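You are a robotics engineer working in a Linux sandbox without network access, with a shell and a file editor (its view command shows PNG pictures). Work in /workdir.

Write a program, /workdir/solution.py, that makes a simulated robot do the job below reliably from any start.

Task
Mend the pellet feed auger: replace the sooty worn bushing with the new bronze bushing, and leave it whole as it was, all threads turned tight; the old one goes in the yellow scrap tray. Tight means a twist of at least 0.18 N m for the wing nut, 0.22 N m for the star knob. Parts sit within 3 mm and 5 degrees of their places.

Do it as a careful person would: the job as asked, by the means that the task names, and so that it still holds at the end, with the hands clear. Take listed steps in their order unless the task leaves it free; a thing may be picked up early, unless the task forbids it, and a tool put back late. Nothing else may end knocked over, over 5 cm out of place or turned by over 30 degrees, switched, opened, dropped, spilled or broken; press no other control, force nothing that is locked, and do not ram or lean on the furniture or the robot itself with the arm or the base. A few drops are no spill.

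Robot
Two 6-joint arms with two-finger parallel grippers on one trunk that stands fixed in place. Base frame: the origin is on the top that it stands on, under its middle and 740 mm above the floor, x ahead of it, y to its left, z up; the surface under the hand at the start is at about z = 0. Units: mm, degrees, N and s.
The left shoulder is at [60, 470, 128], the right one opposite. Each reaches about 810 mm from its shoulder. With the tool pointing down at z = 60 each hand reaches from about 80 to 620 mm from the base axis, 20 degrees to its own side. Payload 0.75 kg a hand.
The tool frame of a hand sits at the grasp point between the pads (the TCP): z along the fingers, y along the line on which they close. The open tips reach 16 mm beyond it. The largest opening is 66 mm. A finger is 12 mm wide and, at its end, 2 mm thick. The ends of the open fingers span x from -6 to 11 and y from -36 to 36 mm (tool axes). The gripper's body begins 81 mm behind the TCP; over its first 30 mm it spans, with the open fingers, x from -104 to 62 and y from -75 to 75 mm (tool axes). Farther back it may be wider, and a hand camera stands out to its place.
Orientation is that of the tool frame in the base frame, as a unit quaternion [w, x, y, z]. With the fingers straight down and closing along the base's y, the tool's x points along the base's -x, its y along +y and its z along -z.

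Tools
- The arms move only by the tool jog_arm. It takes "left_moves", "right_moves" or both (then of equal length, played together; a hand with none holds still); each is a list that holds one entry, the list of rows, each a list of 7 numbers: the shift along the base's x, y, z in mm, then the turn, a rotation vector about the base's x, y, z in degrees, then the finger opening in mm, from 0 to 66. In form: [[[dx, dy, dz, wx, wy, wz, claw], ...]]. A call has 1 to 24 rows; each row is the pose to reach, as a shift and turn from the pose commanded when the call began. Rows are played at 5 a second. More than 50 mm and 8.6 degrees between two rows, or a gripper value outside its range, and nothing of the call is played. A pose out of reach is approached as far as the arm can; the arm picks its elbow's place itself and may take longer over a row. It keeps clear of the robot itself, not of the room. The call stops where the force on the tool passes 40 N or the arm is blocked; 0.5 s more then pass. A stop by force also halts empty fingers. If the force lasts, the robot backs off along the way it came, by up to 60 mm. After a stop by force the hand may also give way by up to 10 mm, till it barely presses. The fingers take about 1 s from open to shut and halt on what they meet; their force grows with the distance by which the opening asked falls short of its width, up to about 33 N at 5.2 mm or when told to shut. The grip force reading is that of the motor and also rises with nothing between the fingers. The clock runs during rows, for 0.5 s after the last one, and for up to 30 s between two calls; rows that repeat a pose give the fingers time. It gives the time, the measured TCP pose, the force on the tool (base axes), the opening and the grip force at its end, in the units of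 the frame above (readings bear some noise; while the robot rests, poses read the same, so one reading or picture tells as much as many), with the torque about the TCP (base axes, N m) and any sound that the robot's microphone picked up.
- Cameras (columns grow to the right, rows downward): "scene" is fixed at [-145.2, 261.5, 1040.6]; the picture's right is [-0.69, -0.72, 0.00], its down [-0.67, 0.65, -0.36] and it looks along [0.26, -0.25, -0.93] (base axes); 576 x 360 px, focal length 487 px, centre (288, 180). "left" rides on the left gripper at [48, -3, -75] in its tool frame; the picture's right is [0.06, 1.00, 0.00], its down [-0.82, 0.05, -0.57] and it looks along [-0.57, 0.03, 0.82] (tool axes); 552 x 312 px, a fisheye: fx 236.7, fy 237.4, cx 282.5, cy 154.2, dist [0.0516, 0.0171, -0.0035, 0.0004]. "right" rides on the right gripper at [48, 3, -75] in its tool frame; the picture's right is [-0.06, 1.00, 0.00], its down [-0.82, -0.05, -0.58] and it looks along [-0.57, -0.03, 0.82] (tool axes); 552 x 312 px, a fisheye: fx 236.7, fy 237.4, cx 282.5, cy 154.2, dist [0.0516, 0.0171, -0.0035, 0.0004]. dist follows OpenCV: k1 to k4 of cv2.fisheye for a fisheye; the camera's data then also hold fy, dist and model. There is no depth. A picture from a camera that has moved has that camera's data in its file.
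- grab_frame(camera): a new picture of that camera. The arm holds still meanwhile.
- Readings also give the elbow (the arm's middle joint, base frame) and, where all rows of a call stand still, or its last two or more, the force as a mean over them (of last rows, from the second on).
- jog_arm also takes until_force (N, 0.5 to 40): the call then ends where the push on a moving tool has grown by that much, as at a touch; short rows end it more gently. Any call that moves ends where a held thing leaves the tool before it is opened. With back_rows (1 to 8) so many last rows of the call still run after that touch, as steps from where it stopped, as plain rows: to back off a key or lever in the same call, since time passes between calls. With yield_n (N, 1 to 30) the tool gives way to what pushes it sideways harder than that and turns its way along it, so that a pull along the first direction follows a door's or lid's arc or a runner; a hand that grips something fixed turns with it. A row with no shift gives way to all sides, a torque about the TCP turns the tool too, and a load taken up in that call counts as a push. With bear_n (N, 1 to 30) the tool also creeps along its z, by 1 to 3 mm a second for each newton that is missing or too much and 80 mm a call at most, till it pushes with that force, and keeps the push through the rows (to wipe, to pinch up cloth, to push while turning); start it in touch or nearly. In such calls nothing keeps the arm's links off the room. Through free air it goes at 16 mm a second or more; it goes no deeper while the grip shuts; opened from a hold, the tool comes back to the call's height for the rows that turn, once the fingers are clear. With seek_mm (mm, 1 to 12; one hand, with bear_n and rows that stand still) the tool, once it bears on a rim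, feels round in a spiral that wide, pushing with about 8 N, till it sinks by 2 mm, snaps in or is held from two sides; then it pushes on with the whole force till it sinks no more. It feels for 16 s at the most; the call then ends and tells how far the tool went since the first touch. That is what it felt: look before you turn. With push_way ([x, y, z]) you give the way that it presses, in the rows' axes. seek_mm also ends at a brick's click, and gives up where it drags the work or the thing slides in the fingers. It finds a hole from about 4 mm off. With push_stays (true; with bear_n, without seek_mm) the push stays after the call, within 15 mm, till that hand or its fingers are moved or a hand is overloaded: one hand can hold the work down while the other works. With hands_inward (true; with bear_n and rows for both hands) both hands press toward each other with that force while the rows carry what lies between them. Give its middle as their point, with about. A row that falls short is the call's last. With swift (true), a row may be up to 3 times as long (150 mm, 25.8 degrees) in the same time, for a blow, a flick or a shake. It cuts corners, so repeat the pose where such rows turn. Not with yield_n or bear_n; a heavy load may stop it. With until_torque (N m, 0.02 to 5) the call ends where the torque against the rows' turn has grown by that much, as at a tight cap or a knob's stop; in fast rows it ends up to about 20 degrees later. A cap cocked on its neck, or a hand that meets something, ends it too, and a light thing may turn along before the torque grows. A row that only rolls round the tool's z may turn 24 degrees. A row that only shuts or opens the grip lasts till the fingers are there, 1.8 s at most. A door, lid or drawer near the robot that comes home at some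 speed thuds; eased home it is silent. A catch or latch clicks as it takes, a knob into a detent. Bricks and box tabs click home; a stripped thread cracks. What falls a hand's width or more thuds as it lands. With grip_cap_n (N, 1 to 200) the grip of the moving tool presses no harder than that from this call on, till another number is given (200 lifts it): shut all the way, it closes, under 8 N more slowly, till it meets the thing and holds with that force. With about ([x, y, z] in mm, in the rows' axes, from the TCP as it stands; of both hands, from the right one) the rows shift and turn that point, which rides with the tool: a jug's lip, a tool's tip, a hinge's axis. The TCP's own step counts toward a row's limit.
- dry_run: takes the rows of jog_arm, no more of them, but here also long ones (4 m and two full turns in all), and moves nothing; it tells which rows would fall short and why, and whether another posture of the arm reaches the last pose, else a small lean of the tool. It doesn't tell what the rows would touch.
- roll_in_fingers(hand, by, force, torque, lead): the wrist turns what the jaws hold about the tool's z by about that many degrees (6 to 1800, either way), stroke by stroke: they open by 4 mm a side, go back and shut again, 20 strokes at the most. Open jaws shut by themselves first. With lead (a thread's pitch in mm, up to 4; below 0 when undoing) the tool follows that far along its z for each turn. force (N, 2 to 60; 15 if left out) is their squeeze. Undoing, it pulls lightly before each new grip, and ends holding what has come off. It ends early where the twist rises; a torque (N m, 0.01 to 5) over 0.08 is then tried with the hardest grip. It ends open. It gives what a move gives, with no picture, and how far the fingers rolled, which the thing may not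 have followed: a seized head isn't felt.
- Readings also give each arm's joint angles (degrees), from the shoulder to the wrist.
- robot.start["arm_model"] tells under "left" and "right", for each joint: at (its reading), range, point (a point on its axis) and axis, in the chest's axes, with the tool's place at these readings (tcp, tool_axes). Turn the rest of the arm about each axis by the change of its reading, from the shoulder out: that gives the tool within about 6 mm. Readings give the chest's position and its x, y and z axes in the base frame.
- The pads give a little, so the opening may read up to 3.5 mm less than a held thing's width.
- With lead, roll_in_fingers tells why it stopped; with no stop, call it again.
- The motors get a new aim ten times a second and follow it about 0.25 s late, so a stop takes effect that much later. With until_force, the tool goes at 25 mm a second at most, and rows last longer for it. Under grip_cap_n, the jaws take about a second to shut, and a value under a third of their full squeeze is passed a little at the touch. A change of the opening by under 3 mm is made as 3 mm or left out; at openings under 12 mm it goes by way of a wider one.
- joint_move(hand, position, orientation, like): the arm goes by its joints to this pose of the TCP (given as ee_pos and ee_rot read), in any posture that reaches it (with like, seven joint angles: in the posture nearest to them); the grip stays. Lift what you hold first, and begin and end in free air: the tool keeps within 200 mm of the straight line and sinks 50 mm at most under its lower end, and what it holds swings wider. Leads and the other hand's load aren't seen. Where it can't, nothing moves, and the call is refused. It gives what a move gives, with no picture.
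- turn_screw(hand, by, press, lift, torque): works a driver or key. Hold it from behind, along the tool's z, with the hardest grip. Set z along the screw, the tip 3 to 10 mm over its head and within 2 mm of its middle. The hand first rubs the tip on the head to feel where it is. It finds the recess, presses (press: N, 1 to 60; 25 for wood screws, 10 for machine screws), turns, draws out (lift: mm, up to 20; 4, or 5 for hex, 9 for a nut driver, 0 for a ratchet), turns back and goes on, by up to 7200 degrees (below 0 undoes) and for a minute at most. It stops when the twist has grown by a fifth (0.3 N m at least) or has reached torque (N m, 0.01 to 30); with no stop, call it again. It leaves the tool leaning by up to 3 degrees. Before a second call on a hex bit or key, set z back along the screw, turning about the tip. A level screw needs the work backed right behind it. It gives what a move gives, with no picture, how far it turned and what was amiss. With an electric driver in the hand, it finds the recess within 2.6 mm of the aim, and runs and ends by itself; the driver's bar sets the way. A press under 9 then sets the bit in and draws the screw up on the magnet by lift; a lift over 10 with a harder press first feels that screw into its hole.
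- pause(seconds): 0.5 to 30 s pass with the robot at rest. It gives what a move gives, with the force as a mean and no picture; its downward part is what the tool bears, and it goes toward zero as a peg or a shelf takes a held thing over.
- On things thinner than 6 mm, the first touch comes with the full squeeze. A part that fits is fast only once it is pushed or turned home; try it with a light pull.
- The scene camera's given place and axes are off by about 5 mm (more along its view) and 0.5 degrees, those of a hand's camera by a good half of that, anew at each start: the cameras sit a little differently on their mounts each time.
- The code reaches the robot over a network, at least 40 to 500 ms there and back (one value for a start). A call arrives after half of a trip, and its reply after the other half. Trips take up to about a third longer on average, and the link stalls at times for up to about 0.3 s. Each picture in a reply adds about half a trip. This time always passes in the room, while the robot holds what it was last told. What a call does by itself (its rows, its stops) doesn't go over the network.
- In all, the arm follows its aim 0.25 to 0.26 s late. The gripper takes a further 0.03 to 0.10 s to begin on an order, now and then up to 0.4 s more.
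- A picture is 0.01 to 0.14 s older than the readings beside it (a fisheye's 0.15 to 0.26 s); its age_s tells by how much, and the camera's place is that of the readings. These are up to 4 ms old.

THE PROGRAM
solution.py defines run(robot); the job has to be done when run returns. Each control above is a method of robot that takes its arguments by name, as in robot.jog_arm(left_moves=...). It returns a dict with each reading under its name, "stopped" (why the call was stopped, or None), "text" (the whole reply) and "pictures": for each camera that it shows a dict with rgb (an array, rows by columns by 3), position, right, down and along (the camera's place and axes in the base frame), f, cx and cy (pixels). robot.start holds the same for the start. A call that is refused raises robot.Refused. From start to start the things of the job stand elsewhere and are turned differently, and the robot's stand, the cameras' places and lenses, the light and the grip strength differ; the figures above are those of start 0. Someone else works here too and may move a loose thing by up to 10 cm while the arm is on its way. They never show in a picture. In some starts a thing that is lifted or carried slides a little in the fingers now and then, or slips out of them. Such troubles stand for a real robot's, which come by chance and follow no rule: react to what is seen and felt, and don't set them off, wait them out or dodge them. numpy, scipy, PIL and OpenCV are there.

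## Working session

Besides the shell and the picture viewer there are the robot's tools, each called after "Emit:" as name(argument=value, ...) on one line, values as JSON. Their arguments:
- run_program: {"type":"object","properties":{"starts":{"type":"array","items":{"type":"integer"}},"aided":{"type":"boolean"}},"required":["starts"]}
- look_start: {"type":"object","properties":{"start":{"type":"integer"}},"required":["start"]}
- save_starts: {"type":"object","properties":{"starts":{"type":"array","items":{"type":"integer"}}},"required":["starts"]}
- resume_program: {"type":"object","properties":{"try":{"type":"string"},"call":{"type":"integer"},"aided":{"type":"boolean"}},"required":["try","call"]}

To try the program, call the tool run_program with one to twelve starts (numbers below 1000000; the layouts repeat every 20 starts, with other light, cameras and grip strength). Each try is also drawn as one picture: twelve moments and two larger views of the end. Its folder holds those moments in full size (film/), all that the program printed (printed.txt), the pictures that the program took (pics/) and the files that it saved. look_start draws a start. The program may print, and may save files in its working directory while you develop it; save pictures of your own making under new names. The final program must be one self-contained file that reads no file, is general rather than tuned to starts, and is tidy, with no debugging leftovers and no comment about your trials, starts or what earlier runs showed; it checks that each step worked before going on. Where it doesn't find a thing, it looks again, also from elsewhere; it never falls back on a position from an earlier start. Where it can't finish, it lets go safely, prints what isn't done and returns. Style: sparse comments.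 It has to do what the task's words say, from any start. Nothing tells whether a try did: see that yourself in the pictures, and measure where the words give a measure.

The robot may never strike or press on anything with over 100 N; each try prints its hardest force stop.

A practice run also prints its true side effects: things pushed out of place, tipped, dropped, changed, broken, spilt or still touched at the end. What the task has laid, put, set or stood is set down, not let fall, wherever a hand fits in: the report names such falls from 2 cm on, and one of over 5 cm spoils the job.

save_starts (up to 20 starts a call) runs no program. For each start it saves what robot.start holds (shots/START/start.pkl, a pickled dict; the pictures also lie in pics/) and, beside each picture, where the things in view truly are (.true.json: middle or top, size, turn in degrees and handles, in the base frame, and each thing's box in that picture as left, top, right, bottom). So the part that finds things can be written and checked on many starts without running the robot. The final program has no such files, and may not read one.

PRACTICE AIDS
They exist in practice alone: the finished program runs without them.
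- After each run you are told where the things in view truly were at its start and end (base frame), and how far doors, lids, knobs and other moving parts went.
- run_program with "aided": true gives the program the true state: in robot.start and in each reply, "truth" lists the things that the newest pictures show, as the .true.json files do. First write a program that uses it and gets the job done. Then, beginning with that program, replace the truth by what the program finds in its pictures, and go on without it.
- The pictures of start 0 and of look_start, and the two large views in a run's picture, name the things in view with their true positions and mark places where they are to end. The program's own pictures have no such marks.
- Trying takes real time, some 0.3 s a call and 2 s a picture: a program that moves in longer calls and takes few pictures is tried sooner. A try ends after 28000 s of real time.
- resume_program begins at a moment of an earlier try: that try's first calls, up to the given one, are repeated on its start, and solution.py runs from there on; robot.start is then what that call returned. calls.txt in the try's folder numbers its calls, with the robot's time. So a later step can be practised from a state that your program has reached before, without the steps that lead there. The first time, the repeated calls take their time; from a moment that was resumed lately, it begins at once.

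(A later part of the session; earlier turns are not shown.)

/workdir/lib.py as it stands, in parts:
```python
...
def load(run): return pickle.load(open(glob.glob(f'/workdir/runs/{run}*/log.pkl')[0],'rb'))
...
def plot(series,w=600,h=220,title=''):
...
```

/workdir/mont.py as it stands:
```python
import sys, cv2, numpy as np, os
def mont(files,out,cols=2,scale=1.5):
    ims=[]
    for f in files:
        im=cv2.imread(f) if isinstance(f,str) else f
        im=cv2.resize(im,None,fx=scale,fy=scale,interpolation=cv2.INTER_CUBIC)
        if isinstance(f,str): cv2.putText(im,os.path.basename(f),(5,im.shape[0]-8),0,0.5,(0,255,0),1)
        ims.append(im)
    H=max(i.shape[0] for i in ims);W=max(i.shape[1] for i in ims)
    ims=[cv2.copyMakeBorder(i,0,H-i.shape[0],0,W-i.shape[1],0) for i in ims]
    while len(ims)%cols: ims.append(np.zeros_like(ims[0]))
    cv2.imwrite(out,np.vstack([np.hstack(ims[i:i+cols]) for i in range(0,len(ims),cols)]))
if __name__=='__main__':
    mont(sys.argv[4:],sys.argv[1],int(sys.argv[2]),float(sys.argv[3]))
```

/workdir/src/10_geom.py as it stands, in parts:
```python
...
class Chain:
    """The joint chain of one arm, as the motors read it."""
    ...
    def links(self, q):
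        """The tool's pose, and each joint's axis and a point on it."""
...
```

```bash
cd /workdir; cat src/40_robot.py
```

```text
class Trouble(Exception):
    pass


class Calibration:
    """Kalman filter for the auger's place and, per arm, joint offsets, camera mount, base and local error."""

    def __init__(self):
        arm = np.r_[0.6, 0.6, 0.6, 2.5, 2.5, 2.5, [3.0] * 3, [0.35] * 3, [1.5] * 3, [0.4] * 3, [0.1] * 3]
        self.x = np.zeros(3 + 2 * len(arm))
        self.P = np.diag(np.r_[1.0, 1.0, 1.0, arm, arm] ** 2)
        self.first = {"left": 3, "right": 3 + len(arm)}
        self.local_spread = arm[15:] ** 2

    def auger(self, x=None):
        x = self.x if x is None else x
        return upright((x[0], x[1], 0), x[2])

    def age(self, hand, distance):
        """The local error fades as the hand moves on."""
        i = np.arange(15, 21) + self.first[hand]
        keep = np.exp(-distance / 150)
        self.x[i] *= keep
        self.P[i] *= keep
        self.P[:, i] *= keep
        self.P[i, i] += (1 - keep ** 2) * self.local_spread + self.local_spread * 0.05

    def observe(self, predict, fit):
        """predict(x) gives a camera pose; fit(pose, covariance) gives its correction and covariance, or None."""
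        T = predict(self.x)
        H = np.array([gap(predict(self.x + 0.01 * unit), T) * 100 for unit in np.eye(len(self.x))]).T
        S = H @ self.P @ H.T + np.diag([0.1] * 3 + [0.03] * 3) ** 2
        found = fit(T, S)
        if found is None:
            return False
        d, spread = found
        K = self.P @ H.T @ np.linalg.inv(S)
        step = K @ d
        self.x = self.x + step
        self.x = self.x + K @ (H @ step - gap(predict(self.x), T))
        self.P = self.P - K @ (S - spread) @ K.T
        return True


class Arm:
    """One arm, moved in true poses: the readings corrected by the calibration."""

    # Short of the robot's own body, of the stretched elbow and of the wrist's flip.
    LIMITS = np.array([(-75.3, 75.3), (-100, 68), (27, 170), (-120, 120), (9, 123.5), (-171, 171)])
    EASE = np.array([2.0, 5, 15, 10, 10, 10])
    SAG = np.array([0, -0.85, -0.45, 0, 0, 0])  # command less reading, per joint, without friction
    LEAD = np.array([0.18, 0.7, 0.35, 0.2, 0.25, 0.3])  # what friction adds while a joint moves

    def __init__(self, robot, name, calibration):
        self.robot, self.name, self.cal = robot, name, calibration
        start = robot.start
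        self.chain = Chain(start["arm_model"][name], np.array(start["chest position"]))
        self.shoulder = self.chain.points[1]
        self.side = np.sign(self.shoulder[1])
        self.take(start)
        self.lens = inv(self.chain.forward(self.q)) @ View(start["pictures"][name]).read
        self.claw = 66.0
        self.sag, self.lag = self.SAG.copy(), self.SAG.copy()
        self.adrift, self.calibrated = True, False
        self.load, self.grasp = None, None
        self.last_look = self.tool

    def take(self, reply):
        w, x, y, z = reply[self.name + "_ee_rot"]
        read = pose(Rotation.from_quat([x, y, z, w]).as_matrix(), reply[self.name + "_ee_pos"])
        coarse = np.array(reply[self.name + "_joint angles"])[self.chain.live]
        fine = self.chain.solve(read, coarse)
        self.q = coarse if fine is None else fine
        self.opening = reply[self.name + "_opening"]
        self.twist = -np.dot(reply[self.name + "_torque"], read[:3, 2])
        return reply

    def errors(self, x=None):
        first = self.cal.first[self.name]
        return (self.cal.x if x is None else x)[first:first + 21]

    def tool_at(self, q, x=None):
        e = self.errors(x)
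        return nudge(self.chain.forward(q + e[:6]), e[15:] + np.r_[e[12:15], 0, 0, 0])

    def mount(self, x=None):
        return nudge(self.lens, self.errors(x)[6:12])

    @property
    def tool(self):
        return self.tool_at(self.q)

    def joints(self, goal, q):
        """The joint readings near q that put the true tool at the goal, or None."""
        e = self.errors()
        q = self.chain.solve(nudge(goal, -e[15:] - np.r_[e[12:15], 0, 0, 0]), q + e[:6])
        return None if q is None else q - e[:6]

    def reach(self, goal, spare=0.0):
        """As joints, but from anywhere and only within the limits."""
        out = goal[:3, 3] - 200 * goal[:3, 2] - self.shoulder
        swing = np.degrees(np.arctan2(-self.side * out[1], out[0]))
        if norm(out) > 620 or abs(swing) > 80:
            return None
        q = self.joints(goal, np.array([swing, 10, 70, 0, 100, 0]))
        if q is None:
            return None
        q[5] = wrap(q[5])
        return q if self.strain(q) <= 1 + spare else None

    def strain(self, q):
        """0 well within the joints' limits, 1 at the nearest one."""
        return max(0.0, (1 - np.minimum(q - self.LIMITS[:, 0], self.LIMITS[:, 1] - q) / self.EASE).max())

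    def holding(self):
        return self.load is not None and self.opening > self.load.kind.width - 6

    def send(self, rows, claw=None, **options):
        """Plays rows and keeps track of how far the command leads the joints."""
        claws = np.broadcast_to(self.claw if claw is None else claw, len(rows))
        poses = [np.eye(4), *(nudge(np.eye(4), row) for row in rows)]
        if any(norm(d[:3]) > 49 or norm(d[3:]) > 8.4 for d in map(gap, poses[1:], poses)):
            options["swift"] = True
        moves = [[float(v) for v in (*row, c)] for row, c in zip(rows, claws)]
        aim = nudge(self.chain.forward(self.q + self.lag), rows[-1])
        reply = self.take(self.robot.jog_arm(**{self.name + "_moves": [moves]}, **options))
        self.claw = float(claws[-1])
        q = self.chain.solve(aim, self.q)
        if q is None or reply["stopped"]:
            self.lag, self.adrift = self.sag.copy(), True
        else:
            self.lag = q - self.q
        return reply

    def resync(self):
        """In free air: orders the pose that the arm is in, so that the command is known again."""
        aim = self.q + self.sag
        T = self.chain.forward(aim)
        x, y, z, w = Rotation.from_matrix(T[:3, :3]).as_quat().tolist()
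        try:
            self.take(self.robot.joint_move(hand=self.name, position=T[:3, 3].tolist(), orientation=[w, x, y, z]))
        except self.robot.Refused:
            return
        self.lag, self.adrift = aim - self.q, False

    def rest(self, seconds=0.5):
        before = self.q
        self.take(self.robot.pause(seconds=seconds))
        self.lag = self.lag + before - self.q

    def play(self, targets, claw=None, eager=1.0, free=False, **options):
        """Plays joint targets, each joint led by its friction in the way that it goes. In free air it learns the sag."""
        start, q, rows, before = self.chain.forward(self.q + self.lag), self.q, [], self.q
        lead = np.clip(self.lag - self.sag, -self.LEAD, self.LEAD)
        for new in targets:
            lead = np.clip(lead + (new - q) * 8, -self.LEAD, self.LEAD)
            q = new
            rows.append(gap(self.chain.forward(q + self.sag + lead * eager), start))
        reply = self.send(rows, claw, **options)
        if free and not reply["stopped"]:
            self.sag = self.sag + 0.3 * np.clip(q - self.q, -0.5, 0.5) * (np.abs(q - before) > 2 * self.LEAD)
        return reply

    def follow(self, goals, claw=None, **options):
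        targets = [self.q]
        for goal in goals:
            targets.append(self.joints(goal, targets[-1]))
            if targets[-1] is None:
                raise Trouble("a pose is out of reach")
        return self.play(targets[1:], claw, **options)

    def move(self, goal, speed=15.0, claw=None, **options):
        """Goes straight to the goal, by so many mm a row."""
        here = self.tool
        d = gap(goal, here)
        n = int(np.clip(np.ceil(max(norm(d[:3]) / speed, norm(d[3:]) / 7)), 1, 24))
        return self.follow([nudge(here, d * (i + 1) / n) for i in range(n)], claw, **options)

    def travel(self, goal, claw=None):
        """Goes straight in joint space, with a soft start and end."""
        shift = norm(self.tool_at(goal)[:3, 3] - self.tool[:3, 3])
        n = int(np.clip(np.ceil(max(shift / 30, np.abs(goal - self.q)[:5].max() / 6, abs(goal - self.q)[5] / 13)), 1, 24))
        t = np.arange(1, n + 1) / n
        return self.play(self.q + (t - 0.4 * np.sin(2 * np.pi * t) / (2 * np.pi))[:, None] * (goal - self.q), claw, free=True)

    def settle(self, goal, side=0.7, height=1.5, tries=3):
        for _ in range(tries):
            e = gap(goal, self.tool)
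            if norm(e[:2]) < side and abs(e[2]) < height and norm(e[3:]) < 1:
                return
            self.move(goal, 8)

    def grip(self, claw):
        return self.send([np.zeros(6)], claw)

    def look(self):
        self.rest()
        view = View(self.robot.grab_frame(camera=self.name)["pictures"][self.name])
        q = self.chain.solve(view.read @ inv(self.lens), self.q)
        view.q, view.opening = self.q if q is None else q, self.opening
        moved = gap(self.tool, self.last_look)
        self.cal.age(self.name, norm(moved[:3]) + norm(moved[3:]))
        self.last_look = self.tool
        self.place(view)
        return view

    def camera(self, view, x=None):
        return self.tool_at(view.q, x) @ self.mount(x)

    def place(self, view):
        view.pose = self.camera(view)
        view.tool = self.tool_at(view.q)
        view.mask_fingers(self.mount(), view.opening)

    def fit_fingers(self, view):
        """Finds the camera's true place on the hand from the outline of the open fingers."""
        points, along = [], []
        for side in (-1, 1):
            for a, b, t in FINGER_EDGES:
                a, b = ((np.array(v) + Y * view.opening / 2) * (1, side, 1) for v in (a, b))
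                points.append(a + t[:, None] * (b - a))
                along.append(np.tile(-side * (b - a) / norm(b - a), (len(t), 1)))
        edges = np.vstack(points), np.vstack(along)

        def fit(T, S):
            d, spread, share, _ = fit_edges(view, lambda _: edges, lambda d: nudge(T, d), S,
                                            (20, 20, 14, 10, 6, 4, 3, 2, 2), 0.6, rising=True)
            return (d, spread + np.diag([0.15] * 3 + [0.0] * 3) ** 2) if share > 0.6 else None

        ok = self.cal.observe(self.mount, fit)
        self.place(view)
        return ok

    def fit_auger(self, view, shape, others=(), wide=False):
        """Corrects the calibration by the auger's edges; others are (solids, pose in the auger's frame)."""
        def edges(camera):
            return seen_edges(view, shape, camera, others, 2.5)

        def fit(T, S):
            start = T
            for reach in (32, 6) if wide else ():
                P, along = edges(start)
                if len(P) < 60:
                    return None
                uv, normal, _ = view.project_edges(P, along, start)
                middle = np.median(uv, 0)
                turn = np.cross(view.rays(middle + view.best_shift(uv, normal, reach)), view.rays(middle))
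                start = start @ pose(rot(np.degrees(turn)))
            reaches = (9, 9, 7, 7, 5, 5, 4, 3, 3, 2, 2, 2) if wide else (4, 3, 3, 2, 2)
            d, spread, view.share, view.count = fit_edges(view, edges, lambda d: nudge(start, d), S, reaches)
            return (gap(nudge(start, d), T), spread) if view.share > 0.55 and view.count > 60 else None

        view.share = view.count = 0
        ok = self.cal.observe(lambda x: inv(self.cal.auger(x)) @ self.camera(view, x), fit)
        self.place(view)
        return ok
```

```bash
cd /workdir; cat src/50_plan.py src/60_find.py src/80_run.py build.sh cfg.py dev.py stub.py
```

```text
LEANS = (0, 6, -6, 12, -12, 18, -18, 24, -24, 30, -30, 36, -36, 42, -42)
HAND_BOXES = [((-104, -75, -135), (62, 75, -81)), ((20, -25, -100), (66, 25, -62)), ((-55, -55, -245), (55, 55, -135))]
HAND_CORNERS = np.array([(x, y, high[2]) for low, high in HAND_BOXES for x in (low[0], high[0]) for y in (low[1], high[1])])
STROKE_OPEN = 45.0


def outside(P, low, high):
    return np.maximum(np.subtract(low, P), P - high).max(1)


def clearance(tool, opening, points, kind=None, grasp=None):
    """How far the hand, and what it holds, stays from the points and the hand's body from the table."""
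    near = points[np.abs(points - tool[:3, 3] + 110 * tool[:3, 2]).max(1) < 200]
    room = carry(tool, HAND_CORNERS)[:, 2].min() - 8
    if len(near):
        P = carry(inv(tool), near)
        x, y, back = P[:, 0], np.abs(P[:, 1]) - opening / 2, 16 - P[:, 2]
        fingers = np.max([-2 - 0.365 * back - x, x - 7.7 - 0.2 * back, -y, y - 2.1 - 0.43 * back, -back, back - 97], 0)
        room = min(room, fingers.min(), *(outside(P, *box).min() - 5 for box in HAND_BOXES))
        if kind is not None:
            room = min(room, outside(carry(inv(grasp), P), kind.low, kind.high).min())
    return room


def forearm_clearance(arm, q, points):
    tall = points[points[:, 2] > 110]
    elbow, wrist = arm.chain.links(q)[2][[2, 4]]
    t = np.clip((tall - wrist) @ (elbow - wrist) / norm(elbow - wrist) ** 2, 0, 1)
    return np.linalg.norm(tall - wrist - t[:, None] * (elbow - wrist), axis=1).min(initial=500) - 45


def hump(lean, share):
    """How far a leaning hand rises on its way back, so that the lower finger stays clear."""
    return 0.45 * abs(lean) * np.sin(np.pi * share)


def lean_of(tool):
    return 180 - tilt_of(tool)


class Planner:
    """Rates poses and ways of one arm among obstacle points."""

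    def __init__(self, arm, points):
        self.arm, self.points, self.known = arm, points, {}

    def cost(self, tool, opening, rise, strokes=False):
        """What it costs to work at this pose and rise from it, or inf; strokes turn half a round from here."""
        key = (*np.round(tool[:3] * (100, 100, 100, 1)).ravel(), opening, rise, strokes)
            self.known[key] = self.rate(tool, opening, rise, strokes)

    def rate(self, tool, opening, rise, strokes):
        arm, strain, room = self.arm, 0.0, 12.0
        for dz in (rise, 0):
            q = arm.reach(raised(tool, dz))
            if q is None:
                return np.inf
            strain = max(strain, arm.strain(q))
        if strokes:
            far = arm.joints(rolled(tool, 90), q)
            if far is None or abs(2 * far[5] - q[5]) > arm.LIMITS[5, 1]:
                return np.inf
        poses = [(raised(tool, dz), opening) for dz in np.linspace(0, rise, 4)]
        if strokes:
            poses += [(raised(rolled(tool, 180 * t), hump(lean_of(tool), t)), STROKE_OPEN) for t in np.linspace(0, 1, 13)]
        for T, gape in poses:
            room = min(room, clearance(T, gape, self.points))
            if room < 0.5:
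                return np.inf
        room = min(room, forearm_clearance(arm, q, self.points))
        return strain + 1.5 * (1 - room / 12) + abs(q[5]) / 600 if room > 0.5 else np.inf

    def placing(self, kind, grasp, places, bound=np.inf):
        """The cheapest of the places, (extra cost, pose, rise) in rising cost, for a part held so."""
        best = bound, None
        for extra, place, rise in places:
            if extra >= best[0]:
                break
            cost = extra + self.cost(place @ inv(grasp), kind.open, rise, kind.pitch > 0 and place[2, 3] > 100)
            if cost < best[0]:
                best = cost, place
        return best

    def hold(self, kind, source, rise, places, strokes=False, step=15):
        """The cheapest hold on a part at source with which it also gets to one of the places, or None."""
        best = np.inf, None
        for lean in LEANS:
            for along in (0, 20, -20, 35, -35) if kind is PLATE else (0,):
                base = abs(lean) / 9 + 0.4 * (lean < 0) + abs(along) / 15
                if base >= best[0]:
                    continue
                holds = [hold_on(kind, turn, lean, along) for turn in range(0, 360, step if strokes or kind.period == 15 else kind.period)]
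                costs = [base + self.cost(source @ hold, kind.open, rise, strokes) for hold in holds]
                for i in np.argsort(costs)[:4]:
                    if costs[i] < best[0]:
                        cost, place = self.placing(kind, inv(holds[i]), places, best[0] - costs[i])
                        if place is not None:
                            best = costs[i] + cost, holds[i]
        if best[1] is None and step > 5 and (strokes or kind is BUSHING):
            return self.hold(kind, source, rise, places, strokes, 5)
        return best[1]

    def lifted(self, q, height):
        """The joints for the same pose at that height, or as near to it as the arm gets."""
        tool = self.arm.tool_at(q)
        if tool[2, 3] > height - 10:
            return q
        inward = (self.arm.shoulder - tool[:3, 3] + 200 * tool[:3, 2]) * (1, 1, 0)
        for step in (0, 20, 40, 70, 100, 140, -40, -80):
            T = raised(pose(tool[:3, :3], tool[:3, 3] + inward / norm(inward) * step), height - tool[2, 3])
            new = self.arm.reach(T, spare=max(0, self.arm.strain(q) - 1) + 0.2)
            if new is not None:
                new[5] = q[5] + wrap(new[5] - q[5])
                return new
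        return q

    def room_at(self, q, opening):
        arm = self.arm
        tool, kind = arm.tool_at(q), arm.load and arm.load.kind
        lowest = carry(tool @ arm.grasp, kind.points)[:, 2].min() if kind else tool[2, 3] - 16
        return min(lowest, clearance(tool, opening, self.points, kind, arm.grasp), forearm_clearance(arm, q, self.points))

    def route(self, goal, opening):
        """Joint poses that lead to the goal over everything in between."""
        start, best = self.arm.q, (-np.inf, None)
        wanted = min(20, self.room_at(start, opening) - 1, self.room_at(goal, opening) - 1)
        for height in (0, 130, 180, 230, 280, 330):
            stops = [start, self.lifted(start, height), self.lifted(goal, height), goal]
            legs = [(a, b) for a, b in zip(stops, stops[1:]) if a is not b]
            way = np.vstack([np.linspace(a, b, 2 + int((np.abs(b - a) * (1, 1, 1, 0.5, 0.5, 0.2)).max() / 1.2)) for a, b in legs])
            room = min(self.room_at(q, opening) for q in way)
            if room > best[0]:
                best = room, [b for _, b in legs]
            if room >= wanted:
                break
        if best[0] < min(wanted, 2):
            raise Trouble("no clear way for the arm")
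        return best[1]


class Table:
    """A map of the table: where it is bare, and what stands on it besides the job's things."""

    CELL, LOW, HIGH = 4.0, np.array([-40.0, -600.0]), np.array([640.0, 600.0])

    def __init__(self):
        self.grid = np.stack(np.meshgrid(*(np.arange(a, b, self.CELL) for a, b in zip(self.LOW, self.HIGH)), [0.0], indexing="ij"), -1)[:, :, 0]
        self.bare = np.zeros(self.grid.shape[:2], bool)
        self.obstacles = np.zeros((0, 3))

    def index(self, P):
        i = np.clip(np.round((np.asarray(P)[..., :2] - self.LOW) / self.CELL).astype(int), 0, np.subtract(self.bare.shape, 1))
        return i[..., 0], i[..., 1]

    def cells(self, step):
        return self.grid[::int(step / self.CELL), ::int(step / self.CELL)].reshape(-1, 3)

    def room(self, taken):
        """A function that gives how far a place is from all that is not bare table."""
        used = np.zeros(self.bare.shape, np.uint8)
        used[self.index(taken)] = 1
        free = self.bare & (cv2.morphologyEx(used, cv2.MORPH_CLOSE, np.ones((5, 5), np.uint8)) == 0)
        distance = cv2.distanceTransform(np.pad(free, 1).astype(np.uint8), cv2.DIST_L2, 5)[1:-1, 1:-1] * self.CELL
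        return lambda p: distance[self.index(p)]


def run(robot):
    job = Job(robot)
    for _, step, arguments in job.steps():
        step(*arguments)
#!/bin/bash
cd /workdir; cat src/*.py "$@" > solution.py; python3 -m py_compile solution.py && wc -l solution.py
CFG=dict(truth=True,loud=True)
# ---- dev helpers
import pickle, time, os, io, traceback
np.set_printoptions(precision=1, suppress=True, linewidth=200)
class Spy:
    def __init__(s, robot, n=0): s._r = robot; s.start = robot.start; s.Refused = robot.Refused; s.n = n; s.truth = {}; s.clock=robot.start['clock']; s.note(robot.start); s.last=robot.start
    def note(s, r):
        for t in r.get('truth') or []:
            s.truth[t['name'] + ('' if 'nut' not in t['name'] else str([u for u in r['truth'] if 'nut' in u['name']].index(t)))] = t
        if r.get('truth') is not None: s.fresh = r['truth']
    def __getattr__(s, k):
        f = getattr(s._r, k)
        def g(**a):
            r = f(**a); s.n += 1; s.note(r); s.clock = r.get('clock', s.clock)
            if 'left_force' in r: s.last = r
            ex = [x for x in r['text'].split('\n') if not x.startswith(('left_', 'right_', 'chest', 'clock', 'left joints', 'right joints', 'taken', 'stops so far'))]
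            if k != 'dry_run' and (ex or r['stopped']): say('!', k, str(ex or r['stopped'])[:170].replace('the commanded pose is now the measured one', ''))
            return r
        return g
LOG, MOVES, D = [], [], {}
TRACE = open('trace.txt', 'w')
def say(*a, loud=False):
    r = D['robot']; line = '%d %.0fs ' % (r.n, r.clock) + ' '.join(('%.2f' % x if isinstance(x, float) else str(x)) for x in a)
    print(line, file=TRACE, flush=True)
    if loud: print(line)
def ps(T): return '%s y%.0f t%.0f' % (T[:3, 3], yaw_of(T), min(tilt_of(T), 180 - tilt_of(T)))
def true_of(part):
    key = part.name.split()[-1]; key = {'worn bushing': 'sooty', 'new bushing': 'bronze'}.get(part.name, key)
    return [(t['centre'], t['yaw'], t['tilt']) for t in getattr(D['robot'], 'fresh', []) if key in t['name'] and 'centre' in t]
def hook(cls, name, after, before=None):
    f = getattr(cls, name)
    def g(self, *a, **k):
        pre = before(self, *a, **k) if before else None
        r = f(self, *a, **k); after(self, r, pre, *a, **k); return r
    setattr(cls, name, g)
def logpic(arm, v, pre):
    v.entry = dict(tag='%d' % arm.robot.n, rgb=v.rgb, f=v.f, c=v.c, k=v.k, pose=v.pose, tool=v.tool, op=arm.opening, truth=getattr(arm.robot, 'fresh', None), auger=arm.cal.auger(), load=arm.load and arm.load.name, grasp=arm.grasp, arm=arm.name)
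    v.idx = len(LOG); LOG.append(v.entry)
hook(Arm, 'look', logpic)
def repose(arm, r, pre, v):
    if hasattr(v, 'entry'): v.entry.update(pose=v.pose, tool=v.tool, auger=arm.cal.auger())
hook(Arm, 'place', repose)
hook(Arm, 'fit_auger', lambda s, r, pre, v, *a, **k: say('  pic', v.idx, 'auger', r, float(v.share), v.count, 'corr', gap(v.tool, pre), 'at', ps(v.tool)), lambda s, v, *a, **k: v.tool)
hook(Arm, 'fit_fingers', lambda s, r, pre, v: r or say('  pic', v.idx, 'FINGERS FAILED'))
def played(s, r, pre, targets, *a, **k):
    MOVES.append((s.name, pre, targets[-1], s.q, s.lag, s.sag, k.get('free'), s.load and s.load.name))
    say('    mv', ps(s.tool), 'err', gap(s.tool, s.tool_at(targets[-1])), 'op', s.opening, 'F', np.array(r[s.name + '_force']), 'tw', float(s.twist))
hook(Arm, 'play', played, lambda s, *a, **k: s.q)
hook(Job, 'match', lambda s, r, pre, v, part, guess, *a, **k: say('  pic', v.idx, 'held' if k.get('camera') is not None else 'part', part.name, ps(r[0]), 'moved', gap(r[0], guess), 'share', float(r[1]), true_of(part)))
hook(Job, 'close_on', lambda s, r, pre, arm, part: say('  shut', part.name, arm.opening))
hook(Arm, 'send', lambda s, r, pre, rows, *a, **k: len(rows) == 1 and abs(rows[0][5]) > 3 and say('    twist', float(s.twist), float(s.lag[5])))
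_nt = next_try
def next_try(misses):
    r = _nt(misses); say('  MISS at', misses[-1], 'next', r, loud=True); return r
class Pk(pickle.Pickler):
    def persistent_id(s, o):
        if o is D['robot']: return 'ROBOT'
        if isinstance(o, (type, Kind)):
            for k, v in globals().items():
                if v is o: return k
class Unpk(pickle.Unpickler):
    def persistent_load(s, k): return D['robot'] if k == 'ROBOT' else globals()[k]
exec(open('/workdir/stub.py').read())
def truth_survey(self):
    R = self.robot
    for arm in self.arms: self.home(arm)
    pic = R.grab_frame(camera='scene')['pictures']['scene']; v = View(pic)
    LOG.append(dict(tag='scene', rgb=v.rgb, f=v.f, c=v.c, k=v.k, pose=v.pose, tool=None, truth=R.fresh))
    set_truth(self, R.truth)
    self.cal.x[:2] += np.random.default_rng(1).normal(0, 4, 2); self.cal.P[:3, :3] = np.diag([15.0, 15, 4]) ** 2
    if not self.calibrate(self.arm, 4): raise Trouble('no calibration')
    say('calibrated', self.cal.x[:3], self.arm.errors(), loud=True)
    self.overview(self.arm)
    x = self.cal.x[:3].copy(); set_truth(self, R.truth); off = x - self.cal.x[:3]; self.cal.x[:3] = x
    self.new.pose = nudge(self.new.pose, np.r_[off[:2], 0, 0, 0, 0])
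CFG = {}
exec(open('/workdir/cfg.py').read())
if CFG.get('truth'): Job.survey = truth_survey
def run(robot):
    first = 0
    if CFG.get('resume'):
        path, first = CFG['resume']; D['robot'] = Spy(robot)
        job, n = Unpk(open('/workdir/runs/%s/ck_%d.pkl' % (path, first), 'rb')).load(); D['robot'].n = n
        for a in job.arms:
            q = a.q; a.take(robot.start) if a.name + '_ee_pos' in robot.start else None; a.lag = a.lag + q - a.q
    else:
        D['robot'] = Spy(robot); job = Job(D['robot'])
    t0 = time.time()
    try:
        for i, (what, step, arguments) in enumerate(job.steps()):
            if i < first: continue
            if i > CFG.get('last', 99): break
            Pk(open('ck_%d.pkl' % i, 'wb')).dump((job, D['robot'].n)); say('STEP', i, what, loud=CFG.get('loud', False))
            step(*arguments)
        say('DONE', loud=True)
    except Exception as e:
        say('FAILED', i, what, repr(e), loud=True); traceback.print_exc(file=TRACE)
        if not isinstance(e, Trouble): print(traceback.format_exc()[-700:])
    finally:
        try:
            v = View(D['robot'].grab_frame(camera='scene')['pictures']['scene']); LOG.append(dict(tag='end', rgb=v.rgb, f=v.f, c=v.c, k=v.k, pose=v.pose, tool=None, truth=getattr(D['robot'], 'fresh', None)))
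        except Exception: pass
        pickle.dump(LOG, open('log.pkl', 'wb')); pickle.dump(MOVES, open('moves.pkl', 'wb')); print('real %.0f s, cpu %.0f s' % (time.time() - t0, time.process_time())); TRACE.flush()
def set_truth(J,th):
    t=th['retainer plate'];J.cal.x[:3]=*t['centre'][:2],t['yaw']
    J.arm=J.arms[int(t['centre'][1]<-20)]
    if 'new bronze bushing' in th: J.new.pose=upright((*th['new bronze bushing']['centre'][:2],0))
    if 'yellow scrap tray' in th: t=th['yellow scrap tray'];J.tray=upright((*t['centre'][:2],0),t['yaw'])
    g=J.table.grid;b=(np.abs(g[...,1])<540)&(g[...,0]<500)&(np.linalg.norm(g,axis=2)>50)
    pts=[Solid(0,150,radius=25).points(),Solid(0,30,radius=45).points()]
    for s in (1,-1): b&=np.linalg.norm(g-(60,470*s,0),axis=2)>105;pts+=[Solid(0,30,(60,470*s),100).points(10),Solid(0,170,(60,470*s),50).points(10)]
    if 'leaflet' in th:
        t=th['leaflet'];T=upright((*t['centre'][:2],0),t['yaw']);L=carry(inv(T),g);b&=~((np.abs(L[...,0])<215)&(np.abs(L[...,1])<100))
        P=carry(T,block(-210,210,-96,96,0,265).points(10));d=np.linalg.norm(P[:,:2]-J.cal.x[:2],axis=1);P[:,2]*=np.clip(1.5*(d-d.min())+20,0,270)/265;pts.append(P)
    J.table.bare=b;J.table.obstacles=np.vstack(pts)
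```

```bash
cd /workdir; cat src/70_job.py
```

```text
class Lost(Trouble):
    """A part is not where it should be."""


class Job:
    HOVER = 35.0
    TIGHT = 0.55

    def __init__(self, robot):
        self.robot, self.cal = robot, Calibration()
        self.arms = [Arm(robot, name, self.cal) for name in ("left", "right")]
        self.old = Part("worn bushing", BUSHING, (0, 0, 82), (SHAFT_TOP, SHOULDER, 94))
        self.new = Part("new bushing", BUSHING, (0, 0, 82), (SHAFT_TOP, SHOULDER, 94), pinned=False)
        self.plate = Part("retainer plate", PLATE, (0, 0, 106), (SHAFT_TOP, SHOULDER, STUD_TOP))
        self.nuts = [Part(f"{which} wing nut", NUT, (STUD * i, 0, 116), (STUD_TOP,)) for which, i in (("first", 1), ("second", -1))]
        self.gear = Part("drive gear", GEAR, (0, 0, SHOULDER), (SHAFT_TOP,))
        self.knob = Part("star knob", KNOB, (0, 0, 150), (SHAFT_TOP,))
        self.parts = [self.old, self.new, self.plate, *self.nuts, self.gear, self.knob]
        self.table = Table()
        self.arm = self.tray = None

    def steps(self):
        stack = [self.plate, *self.nuts, self.gear, self.knob]
        return [("find the auger, the tray and the new bushing", self.survey, ()),
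                *((f"take off the {part.name}", self.take_off, (part,)) for part in stack[::-1]),
                ("put the worn bushing in the tray", self.scrap, ()),
                *((f"fit the {part.name}", self.fit, (part,)) for part in (self.new, *stack)),
                ("clear the hands", self.withdraw, ())]

    def where(self, part):
        return self.cal.auger() @ part.pose if part.pinned else part.pose

    def lying(self, without=None):
        """The parts that are in no hand and whose place is known."""
        return [p for p in self.parts if p is not without and p.pose is not None]

    def planner(self, arm, without=None):
        points = [carry(self.cal.auger(), HOUSING_POINTS), self.table.obstacles,
                  *(carry(self.where(p), p.kind.points) for p in self.lying(without))]
        if self.tray is not None:
            points.append(carry(self.tray, TRAY_POINTS))
        return Planner(arm, np.vstack(points))

    def hiders(self, arm=None, without=None):
        """What may hide edges, as (solids, pose)."""
        solids = [(p.kind.bulk, self.where(p)) for p in self.lying(without)]
        if arm and arm.load and arm.load is not without:
            solids.append((arm.load.kind.bulk, arm.tool @ arm.grasp))
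        return solids

    def check_load(self, arm):
        if arm.load and not arm.holding():
            part, arm.load = arm.load, None
            part.last_seen = arm.tool @ arm.grasp
            raise Lost(f"the {part.name} slipped out of the fingers")

    def go(self, arm, goal, claw=None):
        """Takes the hand through free air to a true pose, or to joint angles."""
        for _ in range(2):
            q = goal if np.ndim(goal) == 1 else arm.reach(goal, spare=0.4)
            if q is None:
                raise Trouble("a pose is out of reach")
            if arm.adrift:
                arm.resync()
            for stop in self.planner(arm).route(q, max(arm.opening, claw or 0)):
                reply = arm.travel(stop, claw)
                self.check_load(arm)
                if reply["stopped"]:
                    break
            if np.abs(arm.q - q).max() < 2.5:
                return
        raise Trouble("the arm is held up on its way")

    def home(self, arm):
        self.go(arm, np.array([0.0, -12, 80, 0, 112, 0]), None if arm.load else 66)

    def use(self, arm):
        """Clears the other arm away."""
        for other in self.arms:
            if other is not arm and abs(other.q[0]) > 5:
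                self.home(other)

    def sight(self, arm, target, distance, yaws, floor):
        """A hand pose, no lower than floor, from which the camera looks down on the target; or None."""
        planner, best = self.planner(arm), (np.inf, None)
        for lean in (20, 5, 35, -10, -25, -40):
            for rank, yaw in enumerate(yaws):
                hand = hand_pose((0, 0, 0), yaw, lean)
                hand[:3, 3] = target - carry(hand, arm.lens[:3, 3] + rot(-Y * 18) @ Z * distance)
                hand[2, 3] = max(hand[2, 3], floor)
                cost = abs(lean - 15) / 25 + rank / 4
                if cost < best[0]:
                    cost += planner.cost(hand, 66.0, 0)
                    best = min(best, (cost, hand), key=lambda option: option[0])
        return best[1]

    def see_auger(self, arm, wide=False, without=None):
        view = arm.look()
        to_auger = inv(self.cal.auger())
        plated = self.plate.pinned and self.plate.pose is not None
        others = [(solids, to_auger @ T) for solids, T in self.hiders(arm, without) if not (plated and solids is PLATE.bulk)]
        if not arm.load and arm.opening > 60 and wide:
            arm.fit_fingers(view)
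        view.fits = arm.fit_auger(view, HOUSING + [SEATED_PLATE] * plated, others, wide)
        return view

    def calibrate(self, arm, count):
        """Looks at the auger from several sides; tells whether it is there."""
        middle = self.cal.auger()[:3, 3] + Z * 100
        out = middle - arm.shoulder
        bearing, good = np.degrees(np.arctan2(out[1], out[0])), 0
        for n, turn in enumerate((60, 0, -60, 120, 20, -100, 80)):
            yaws = bearing + arm.side * turn + np.array([0, 20, -20])
            hand = self.sight(arm, middle, 250 if good == 0 else 215, yaws, 255 if good == 0 else 225)
            if hand is not None:
                self.go(arm, hand, 66)
                good += self.see_auger(arm, wide=True).fits
            if good >= count or (n >= 2 and good == 0):
                break
        arm.calibrated = good >= 2
        return arm.calibrated

    def overview(self, arm):
        """Pictures of the table from high above."""
        views = []
        for x, y in ((230, -140), (180, 60), (330, 60), (180, 300), (330, 420)):
            target = np.array([x, y * arm.side, 0.0])
            out = target - arm.shoulder
            yaws = np.degrees(np.arctan2(out[1], out[0])) + arm.side * np.array([0, 30, -30, 60])
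            hand = self.sight(arm, target, 420, yaws, 305)
            if hand is not None:
                self.go(arm, hand, 66)
                views.append(self.see_auger(arm))
        return views

    def spots(self, part, near=None):
        """Free places on the table, the nearest first."""
        taken = [(self.cal.auger(), HOUSING_POINTS), *((self.where(p), p.kind.points) for p in self.lying(part))]
        if self.tray is not None:
            taken.append((self.tray, TRAY_POINTS))
        room = self.table.room(np.vstack([carry(T, P) for T, P in taken]))
        near = self.cal.auger()[:3, 3] + (60, 200 * self.arm.side, 0) if near is None else near
        half = part.kind.high[1] if part.kind is PLATE else part.kind.high[0]
        places = []
        for p in self.table.cells(20):
            if room(p) > half + 25 and norm(p - near) < 450:
                for yaw in range(0, 360, 30):
                    T = upright(p, yaw)
                    free = min(map(room, carry(T, [(-50, 0, 0), (0, 0, 0), (50, 0, 0)]))) if part.kind is PLATE else room(p)
                    if free > half + 25:
                        places.append((norm(p - near) / 120 + max(0, half + 50 - free) / 12, T, self.HOVER))
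        return sorted(places, key=lambda place: place[0])

    def seats(self, part):
        seat, rise = self.cal.auger() @ part.seat, self.rise(part)
        if part.kind is PLATE:
            return [(0, seat, rise), (3, rolled(seat, 180), rise)]
        return [(3 * (part.kind is GEAR and turn > 0), rolled(seat, turn), rise) for turn in range(0, 360, 15)]

    def rise(self, part):
        """How far a seated part must rise to be clear of its pin."""
        return max(self.HOVER, part.gates[0] + 10 - part.seat[2, 3])

    def match(self, view, part, guess, spread, turns=(0,), camera=None, others=()):
        """Fits the part's edges from several turns of the guess; gives its pose and the share of edges met."""
        reaches = (12, 9, 7, 5, 4, 3, 2, 2) if np.max(np.diag(spread)[:3]) > 4 else (7, 5, 4, 3, 2, 2)
        fits = [fit_part(view, part.kind.edges, rolled(guess, turn), spread, reaches, others, camera) for turn in turns]
        return max(fits, key=lambda fit: fit[1])

    def see_part(self, arm, part, view=None):
        """Corrects the part's pose from a close look; tells whether it is there."""
        kind = part.kind
        view = view or (self.see_auger(arm) if part.pinned else arm.look())
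        others = [(HOUSING, self.cal.auger()), *self.hiders(arm, part)]
        spread = np.diag(np.square([0.7, 0.7, 2, 0.3, 0.3, 6] if part.pinned else [3, 3, 1.5, 0.3, 0.3, 6]))
        turns = {NUT: range(-75, 91, 15), KNOB: range(-24, 25, 12), GEAR: (-5, 0, 5)}.get(kind, (0,))
        T, share = self.match(view, part, self.where(part), spread, turns, others=others)
        if share < 0.55:
            return False
        if part.pinned:
            local = inv(self.cal.auger()) @ T
            part.pose = upright((*part.seat[:2, 3], local[2, 3]), yaw_of(local))
        else:
            part.pose = upright(T[:3, 3], yaw_of(T))
        return True

    def see_load(self, arm, view=None, turns=(0,)):
        """Finds how the part sits in the fingers."""
        view = view or arm.look()
        self.check_load(arm)
        spread = np.diag(np.square([1.5, 0.3, 1.5, 0.7, 2, 2 if arm.load.kind is not NUT else 5]))
        T, share = self.match(view, arm.load, arm.grasp, spread, turns, camera=arm.mount())
        if share > 0.5:
            arm.grasp = T
        return share > 0.5

    def close_on(self, arm, part):
        """Shuts the fingers on the part; tells whether they have it."""
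        arm.grip(0)
        return abs(arm.opening - part.kind.width) < 5

    def pick(self, arm, part, places):
        """Grips the part so that it can go to one of the places, and lifts it clear."""
        kind, rise = part.kind, self.rise(part) if part.pinned else self.HOVER
        for _ in range(3):
            source = self.where(part)
            hold = self.planner(arm, part).hold(kind, source, rise, places)
            if hold is None:
                raise Trouble(f"no way to grip the {part.name}")
            self.go(arm, raised(source @ hold, rise), kind.open)
            if rise > self.HOVER + 5:
                arm.move(raised(source @ hold, self.HOVER))
            if not self.see_part(arm, part) and not part.pinned:
                part.last_seen, part.pose = part.pose, None
                raise Lost(f"the {part.name} is not where it was")
            moved = gap(self.where(part), source)
            if kind is BUSHING or kind is GEAR:
                hold = rolled(np.eye(4), -moved[5]) @ hold
            elif abs(moved[5]) > 12:
                continue
            break
        goal = self.where(part) @ hold
        if norm(moved[:2]) > 2.5:
            arm.move(raised(goal, self.HOVER - 8))
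        arm.move(goal, 10)
        arm.settle(goal, 1.0)
        if not self.close_on(arm, part):
            arm.grip(kind.open)
            arm.move(raised(goal, rise))
            raise Lost(f"the fingers missed the {part.name}")
        self.lift(arm, part, rise)

    def lift(self, arm, part, rise):
        grasp = inv(arm.tool) @ self.where(part)
        grasp[1, 3] = -(grasp[:3, 2] * part.kind.pinch)[1]
        arm.load, arm.grasp = part, grasp
        goal = raised(arm.tool, rise)
        part.pose, part.pinned = None, False
        arm.move(goal, 8)
        self.check_load(arm)
        self.see_load(arm, turns=(-22, 0, 22) if part.kind is NUT else (0,))

    def set_down(self, arm, places):
        part = arm.load
        _, place = self.planner(arm).placing(part.kind, arm.grasp, places)
        if place is None:
            raise Trouble(f"no place for the {part.name}")
        self.go(arm, raised(place @ inv(arm.grasp), self.HOVER))
        self.see_load(arm)
        goal = place @ inv(arm.grasp)
        arm.move(raised(goal, 6), 10)
        for depth in (2, 4, 6):
            arm.move(raised(goal, -depth), 3)
            self.check_load(arm)
            if arm.tool[2, 3] - goal[2, 3] + depth > 1.2:
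                break
        self.release(arm, upright((*(arm.tool @ arm.grasp)[:2, 3], place[2, 3]), yaw_of(arm.tool @ arm.grasp)), self.HOVER)
        if not self.see_part(arm, part):
            part.last_seen, part.pose = part.pose, None

    def release(self, arm, at, rise):
        part, arm.load = arm.load, None
        part.pose = at
        arm.grip(min(66, arm.opening + 14))
        arm.move(raised(arm.tool, rise), 10)

    def regrip(self, arm, part, end, start, stop):
        """Opens, rolls from start to stop (degrees from the pose end) and shuts again."""
        n = max(1, int(np.ceil(abs(stop - start) / 23)))
        goals = [raised(rolled(end, start + (stop - start) * t), hump(lean_of(end), t)) for t in np.arange(n + 1) / n]
        arm.follow(goals + goals[-1:] * 2, [STROKE_OPEN] * (n + 2) + [0], eager=0)
        return abs(arm.opening - part.kind.width) < 5

    def stroke(self, arm, end, start, stop, rise, step, **options):
        """Rolls the shut hand from start to stop while it rises; gives how far it got."""
        n, before = max(1, int(np.ceil(abs(stop - start) / step))), arm.q[5]
        goals = [raised(rolled(end, start + (stop - start) * t), rise * t) for t in np.arange(1, n + 1) / n]
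        reply = arm.follow(goals, eager=0, **options)
        return abs(arm.q[5] - before), reply["stopped"]

    def unscrew(self, arm, part, places):
        """Undoes a nut or knob and lifts it off."""
        kind = part.kind
        seat = self.cal.auger() @ part.seat
        hold = self.planner(arm, part).hold(kind, seat, self.rise(part), places, strokes=True)
        if hold is None:
            raise Trouble(f"no way to turn the {part.name}")

        def end(height):
            return raised(self.cal.auger() @ part.seat @ hold, min(height, kind.travel))

        def first_roll():
            return 183 - (183 - yaw_of(hold) + yaw_of(part.pose)) % kind.period

        self.go(arm, raised(rolled(end(0), first_roll()), self.HOVER), kind.open)
        if not self.see_part(arm, part):
            raise Trouble(f"the {part.name} is not to be seen")
        start, height = first_roll(), part.pose[2, 3] - part.seat[2, 3]
        height *= height > 2
        goal = raised(rolled(end(height), start), lean_of(hold) / 10 * abs(np.sin(np.radians(start))))
        self.go(arm, raised(goal, self.HOVER - 5))
        arm.move(goal, 10)
        arm.settle(goal, 1.0)
        held = self.close_on(arm, part)
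        for _ in range(24):
            if not held:
                raise Trouble(f"the fingers lost the {part.name}")
            gain = kind.pitch * start / 360
            self.stroke(arm, end(height), start, 0, min(gain, max(0, kind.travel - height)), 20)
            height += gain
            if height >= kind.travel:
                before = arm.tool[2, 3]
                arm.move(raised(end(height), 7), 3)
                if arm.tool[2, 3] - before > 4:
                    part.pose = rolled(inv(self.cal.auger()) @ arm.tool @ inv(hold), yaw_of(hold))
                    return self.lift(arm, part, self.rise(part) - kind.travel - 7)
                arm.move(end(height), 4)
            start = 180
            held = self.regrip(arm, part, end(height), 0, start)
        raise Trouble(f"the {part.name} does not come off")

    def insert(self, arm, part):
        """Lowers the held part onto its pin, trying again nearby where it catches; gives the hand's pose there."""
        kind = part.kind
        _, seat = self.planner(arm).placing(kind, arm.grasp, self.seats(part))
        if seat is None:
            raise Trouble(f"no way to bring the {part.name} to its seat")
        yaw, bottom = yaw_of(inv(self.cal.auger()) @ seat), part.seat[2, 3] + kind.travel

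        def hand(z, offset=(0, 0), twist=0.0):
            return self.cal.auger() @ upright((*(part.seat[:2, 3] + offset), z), yaw + twist) @ inv(arm.grasp)

        def foot():
            self.check_load(arm)
            return (inv(self.cal.auger()) @ arm.tool @ arm.grasp)[:3, 3] - (*part.seat[:2, 3], 0)

        self.go(arm, hand(part.gates[0] + 12))
        self.see_load(arm, self.see_auger(arm))
        offset = np.zeros(2)
        for gate in part.gates:
            misses = []
            for twist in (0, 1.2, -1.2, 2.4, -2.4) * 3:
                twist *= kind is PLATE and gate == STUD_TOP
                arm.move(hand(gate + 4, offset, twist), 5)
                arm.settle(hand(gate + 4, offset, twist), 0.5, 2.0, tries=1)
                arm.move(hand(gate - 5.5, offset, twist), 2.5)
                if foot()[2] < gate - 2.8:
                    offset = foot()[:2]
                    break
                misses.append(foot()[:2])
                arm.move(raised(arm.tool, 5), 5)
                offset = next_try(misses)
            else:
                raise Trouble(f"the {part.name} does not go on")
        arm.move(hand(bottom - 2, offset, twist), 3)
        if foot()[2] > bottom + 2.5:
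            raise Trouble(f"the {part.name} does not go down")
        part.pinned = True
        return hand(bottom, offset, twist), upright((*part.seat[:2, 3], bottom), yaw)

    def screw_on(self, arm, part, top):
        """Turns a nut or knob from the thread's start until it is tight."""
        kind, turned = part.kind, 0.0
        for _ in range(20):
            end = raised(top, -min(kind.travel, kind.pitch * turned / 360) - 0.5)
            if turned and not self.regrip(arm, part, end, start, 0):
                raise Trouble(f"the fingers lost the {part.name}")
            nearly = turned > (kind.travel / kind.pitch - 1.2) * 360
            start, stopped = self.stroke(arm, end, 0, 180, -kind.pitch / 2, 8 if nearly else 20, until_torque=0.15)
            while stopped and start < 178 and arm.twist < self.TIGHT:
                before = arm.q[5]
                arm.send([np.r_[0, 0, 0, arm.tool[:3, 2] * 6]])
                start += abs(arm.q[5] - before)
            turned += start
            if arm.twist >= self.TIGHT:
                return turned > (kind.travel / kind.pitch - 1.5) * 360
        return False

    def take_off(self, part):
        arm, places = self.arm, self.spots(part)
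        if part.kind.pitch:
            self.unscrew(arm, part, places)
        else:
            self.pick(arm, part, places)
        self.set_down(arm, places)

    def in_tray(self):
        places = [(norm((x, y)) / 60, self.tray @ upright((x, y, TRAY_FLOOR), yaw), self.HOVER + 10)
                  for x in (-30, -15, 0, 15, 30) for y in (-15, 0, 15) for yaw in range(0, 360, 15)]
        return sorted(places, key=lambda place: place[0])

    def scrap(self):
        arm = self.arm
        self.pick(arm, self.old, self.in_tray())
        self.set_down(arm, self.in_tray())

    def fit(self, part):
        arm = self.arm
        self.pick(arm, part, self.seats(part))
        top, at = self.insert(arm, part)
        if part.kind.pitch:
            if not self.screw_on(arm, part, top):
                raise Trouble(f"the {part.name} does not run down its thread")
            at = part.seat
        self.release(arm, at, self.HOVER)
        self.see_part(arm, part)
        arm.move(raised(arm.tool, self.rise(part) - self.HOVER))

    def withdraw(self):
        for arm in self.arms:
            self.home(arm)


def next_try(misses):
    """The likeliest offset of the pin, given the offsets at which the part caught on it."""
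    grid = np.mgrid[-6:6.1:0.4, -6:6.1:0.4].reshape(2, -1).T
    chance = (1 + (grid ** 2).sum(1) / 6) ** -2.5
    for miss in misses:
        chance *= 1 - 0.9 / (1 + (np.linalg.norm(grid - miss, axis=1) / 1.1) ** 6)
    return grid[cv2.GaussianBlur(chance.reshape(31, 31), (0, 0), 1.5).argmax()]
```

```bash
cd /workdir; cat fric.py; cat lib.py; ls runs | tail -20; ls runs/020_start6
```

```text
from lib import *
ims=[]
for run in sys.argv[1:]:
    M=pickle.load(open(f'runs/{run}/moves.pkl','rb'))
    for arm in ('left','right'):
        F=[m for m in M if m[0]==arm and m[6]]
        if len(F)<4: continue
        for j in range(6):
            d=np.array([m[2][j]-m[1][j] for m in F]);lag=np.array([m[4][j] for m in F]);q2=np.array([m[3][1] for m in F]);ok=np.abs(d)>1.5
            A=np.c_[np.ones(ok.sum()),np.sign(d[ok])];x=np.linalg.lstsq(A,lag[ok],rcond=None)[0];print(run,arm,j,'n',ok.sum(),'sag,fric',x,'res',np.std(lag[ok]-A@x).round(2))
            if j<5 and j!=3: ims.append(plot([(q2[ok&(d>0)],lag[ok&(d>0)]),(q2[ok&(d<0)],lag[ok&(d<0)])],400,200,f'{run} j{j} vs q2'))
mont(ims,'/tmp/a.png',4,1)
import glob,pickle,json,sys
exec(''.join(open(f).read() for f in sorted(glob.glob('/workdir/src/*.py'))))
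from mont import mont
np.set_printoptions(precision=2, suppress=True, linewidth=200)
def logview(e):
    v=View.__new__(View);v.rgb=e['rgb'];v.height,v.width=v.rgb.shape[:2];v.f=e['f'];v.c=e['c'];v.k=e['k'];v.pose=v.read=e['pose'];v.tool=e['tool'];v.opening=e['op']
    v.lab=cv2.GaussianBlur(cv2.cvtColor(v.rgb.astype(np.float32)/255,cv2.COLOR_RGB2LAB),(0,0),0.6);v.mask_fingers(inv(v.tool)@v.pose,v.opening);return v
def load(run): return pickle.load(open(glob.glob(f'/workdir/runs/{run}*/log.pkl')[0],'rb'))
def ortho(v,T,half,px=400):
    g=(np.arange(px)+.5)/px*2*half-half;P=np.stack([*np.meshgrid(g,-g),np.zeros((px,px))],-1)
    return v.sample(v.pixels(carry(T,P)),v.rgb)[:,:,::-1].copy()
def plot(series,w=600,h=220,title=''):
    im=np.full((h,w,3),255,np.uint8);xs=np.concatenate([s[0] for s in series]);ys=np.concatenate([s[1] for s in series])
    x0,x1,y0,y1=xs.min(),xs.max()+1e-9,ys.min(),ys.max()+1e-9
    f=lambda x,y:(int(45+(x-x0)/(x1-x0)*(w-55)),int(h-18-(y-y0)/(y1-y0)*(h-28)))
    for y in np.linspace(y0,y1,5): cv2.line(im,f(x0,y),f(x1,y),(220,220,220));cv2.putText(im,'%.2f'%y,(0,f(x0,y)[1]+4),0,.38,(0,0,0))
    for x in np.linspace(x0,x1,5): cv2.line(im,f(x,y0),f(x,y1),(220,220,220));cv2.putText(im,'%.1f'%x,(f(x,y0)[0]-18,h-4),0,.38,(0,0,0))
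    for s,c in zip(series,[(200,0,0),(0,0,255),(0,160,0),(160,0,160),(0,160,160)]):
        p=[f(x,y) for x,y in zip(s[0],s[1])]
        for a in p: cv2.circle(im,a,2,c,-1)
        if len(s)>2: cv2.polylines(im,[np.array(p)],False,c)
    cv2.putText(im,title,(50,20),0,.5,(0,0,0));return im
004_start13
005_start19
005_start3
006_start0
006_start1
007_start13
008_start3
009_start3
010_start3
011_start3
012_start3
013_start3
014_start3
015_start3
016_start3
017_start3
018_start3
019_start3
020_start0
020_start6
calls.txt
ck_0.pkl
ck_1.pkl
ck_10.pkl
ck_11.pkl
ck_12.pkl
ck_13.pkl
ck_2.pkl
ck_3.pkl
ck_4.pkl
ck_5.pkl
ck_6.pkl
ck_7.pkl
ck_8.pkl
ck_9.pkl
film
film.png
log.pkl
moves.pkl
pics
printed.txt
solution.py
trace.txt
```

```bash
cd /workdir; cat > fric2.py <<'E'
from lib import *
from scipy.optimize import least_squares
ims=[]
for run in sys.argv[1:]:
    M=pickle.load(open(f'runs/{run}/moves.pkl','rb'));st=pickle.load(open('shots/%d/start.pkl'%(int(run.split('start')[1])%20),'rb'))
    for arm in ('left','right'):
        ch=Chain(st['arm_model'][arm],np.array(st['chest position']))
        F=[m for m in M if m[0]==arm and m[6]]
        if len(F)<8: continue
        def lev(q):
            T,ax,pt=ch.links(q);P=[pt[2],pt[4],T[:3,3]]
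            return np.array([[ax[i]@np.cross(p-pt[i],Z)/500*(i<k) for p,k in zip(P,(2,4,6))] for i in range(6)])
        L=np.array([lev(m[3]) for m in F])
        for j in range(1,5):
            d=np.array([m[2][j]-m[1][j] for m in F]);lag=np.array([m[4][j] for m in F]);ok=np.abs(d)>1.5
            tau=L[ok,j]@np.array([.6,.6,.4]);s=np.sign(d[ok])
            A=np.c_[np.ones(ok.sum()),tau,s,s*abs(tau)];x=np.linalg.lstsq(A,lag[ok],rcond=None)[0]
            x2=np.linalg.lstsq(A[:,1:],lag[ok],rcond=None)[0]
            print(run,arm,j,'n',ok.sum(),x,'res',np.std(lag[ok]-A@x).round(2),x2,np.std(lag[ok]-A[:,1:]@x2).round(2),'tau',tau.min().round(2),tau.max().round(2))
            ims.append(plot([(tau[s>0],lag[ok][s>0]),(tau[s<0],lag[ok][s<0])],400,200,f'{run} j{j+1} vs tau'))
mont(ims,'/tmp/a.png',4,1)
E
python3 fric2.py 020_start0 020_start6; ls runs/*/moves.pkl
```

```text
020_start0 left 1 n 12 [-0.11  0.84 -0.25  1.13] res 0.11 [ 0.96 -0.2   1.1 ] 0.12 tau -1.19 -0.18
020_start0 left 2 n 13 [ 0.06  1.11  1.46 -1.43] res 0.33 [ 1.    1.5  -1.51] 0.33 tau -0.66 -0.53
020_start0 left 3 n 6 [ 0.02  7.01  0.39 -6.7 ] res 0.05 [ 7.35  0.37 -6.48] 0.05 tau 0.0 0.05
020_start0 left 4 n 12 [ 0.06 -7.55  0.05 11.44] res 0.11 [-7.48  0.05 10.57] 0.12 tau -0.05 0.02
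020_start6 left 1 n 63 [0.04 0.94 0.38 0.32] res 0.22 [0.9  0.36 0.33] 0.22 tau -1.56 -0.18
020_start6 left 2 n 71 [-1.1  -0.98  0.69 -0.23] res 0.31 [0.92 0.17 0.65] 0.31 tau -0.65 -0.47
020_start6 left 3 n 10 [-0.01  9.35  0.22 -5.97] res 0.08 [ 9.07  0.23 -5.87] 0.08 tau -0.05 0.05
020_start6 left 4 n 71 [ 0.06 -1.74  0.31  1.01] res 0.22 [-1.93  0.31  1.3 ] 0.22 tau -0.06 0.04
runs/020_start0/moves.pkl
runs/020_start6/moves.pkl
```

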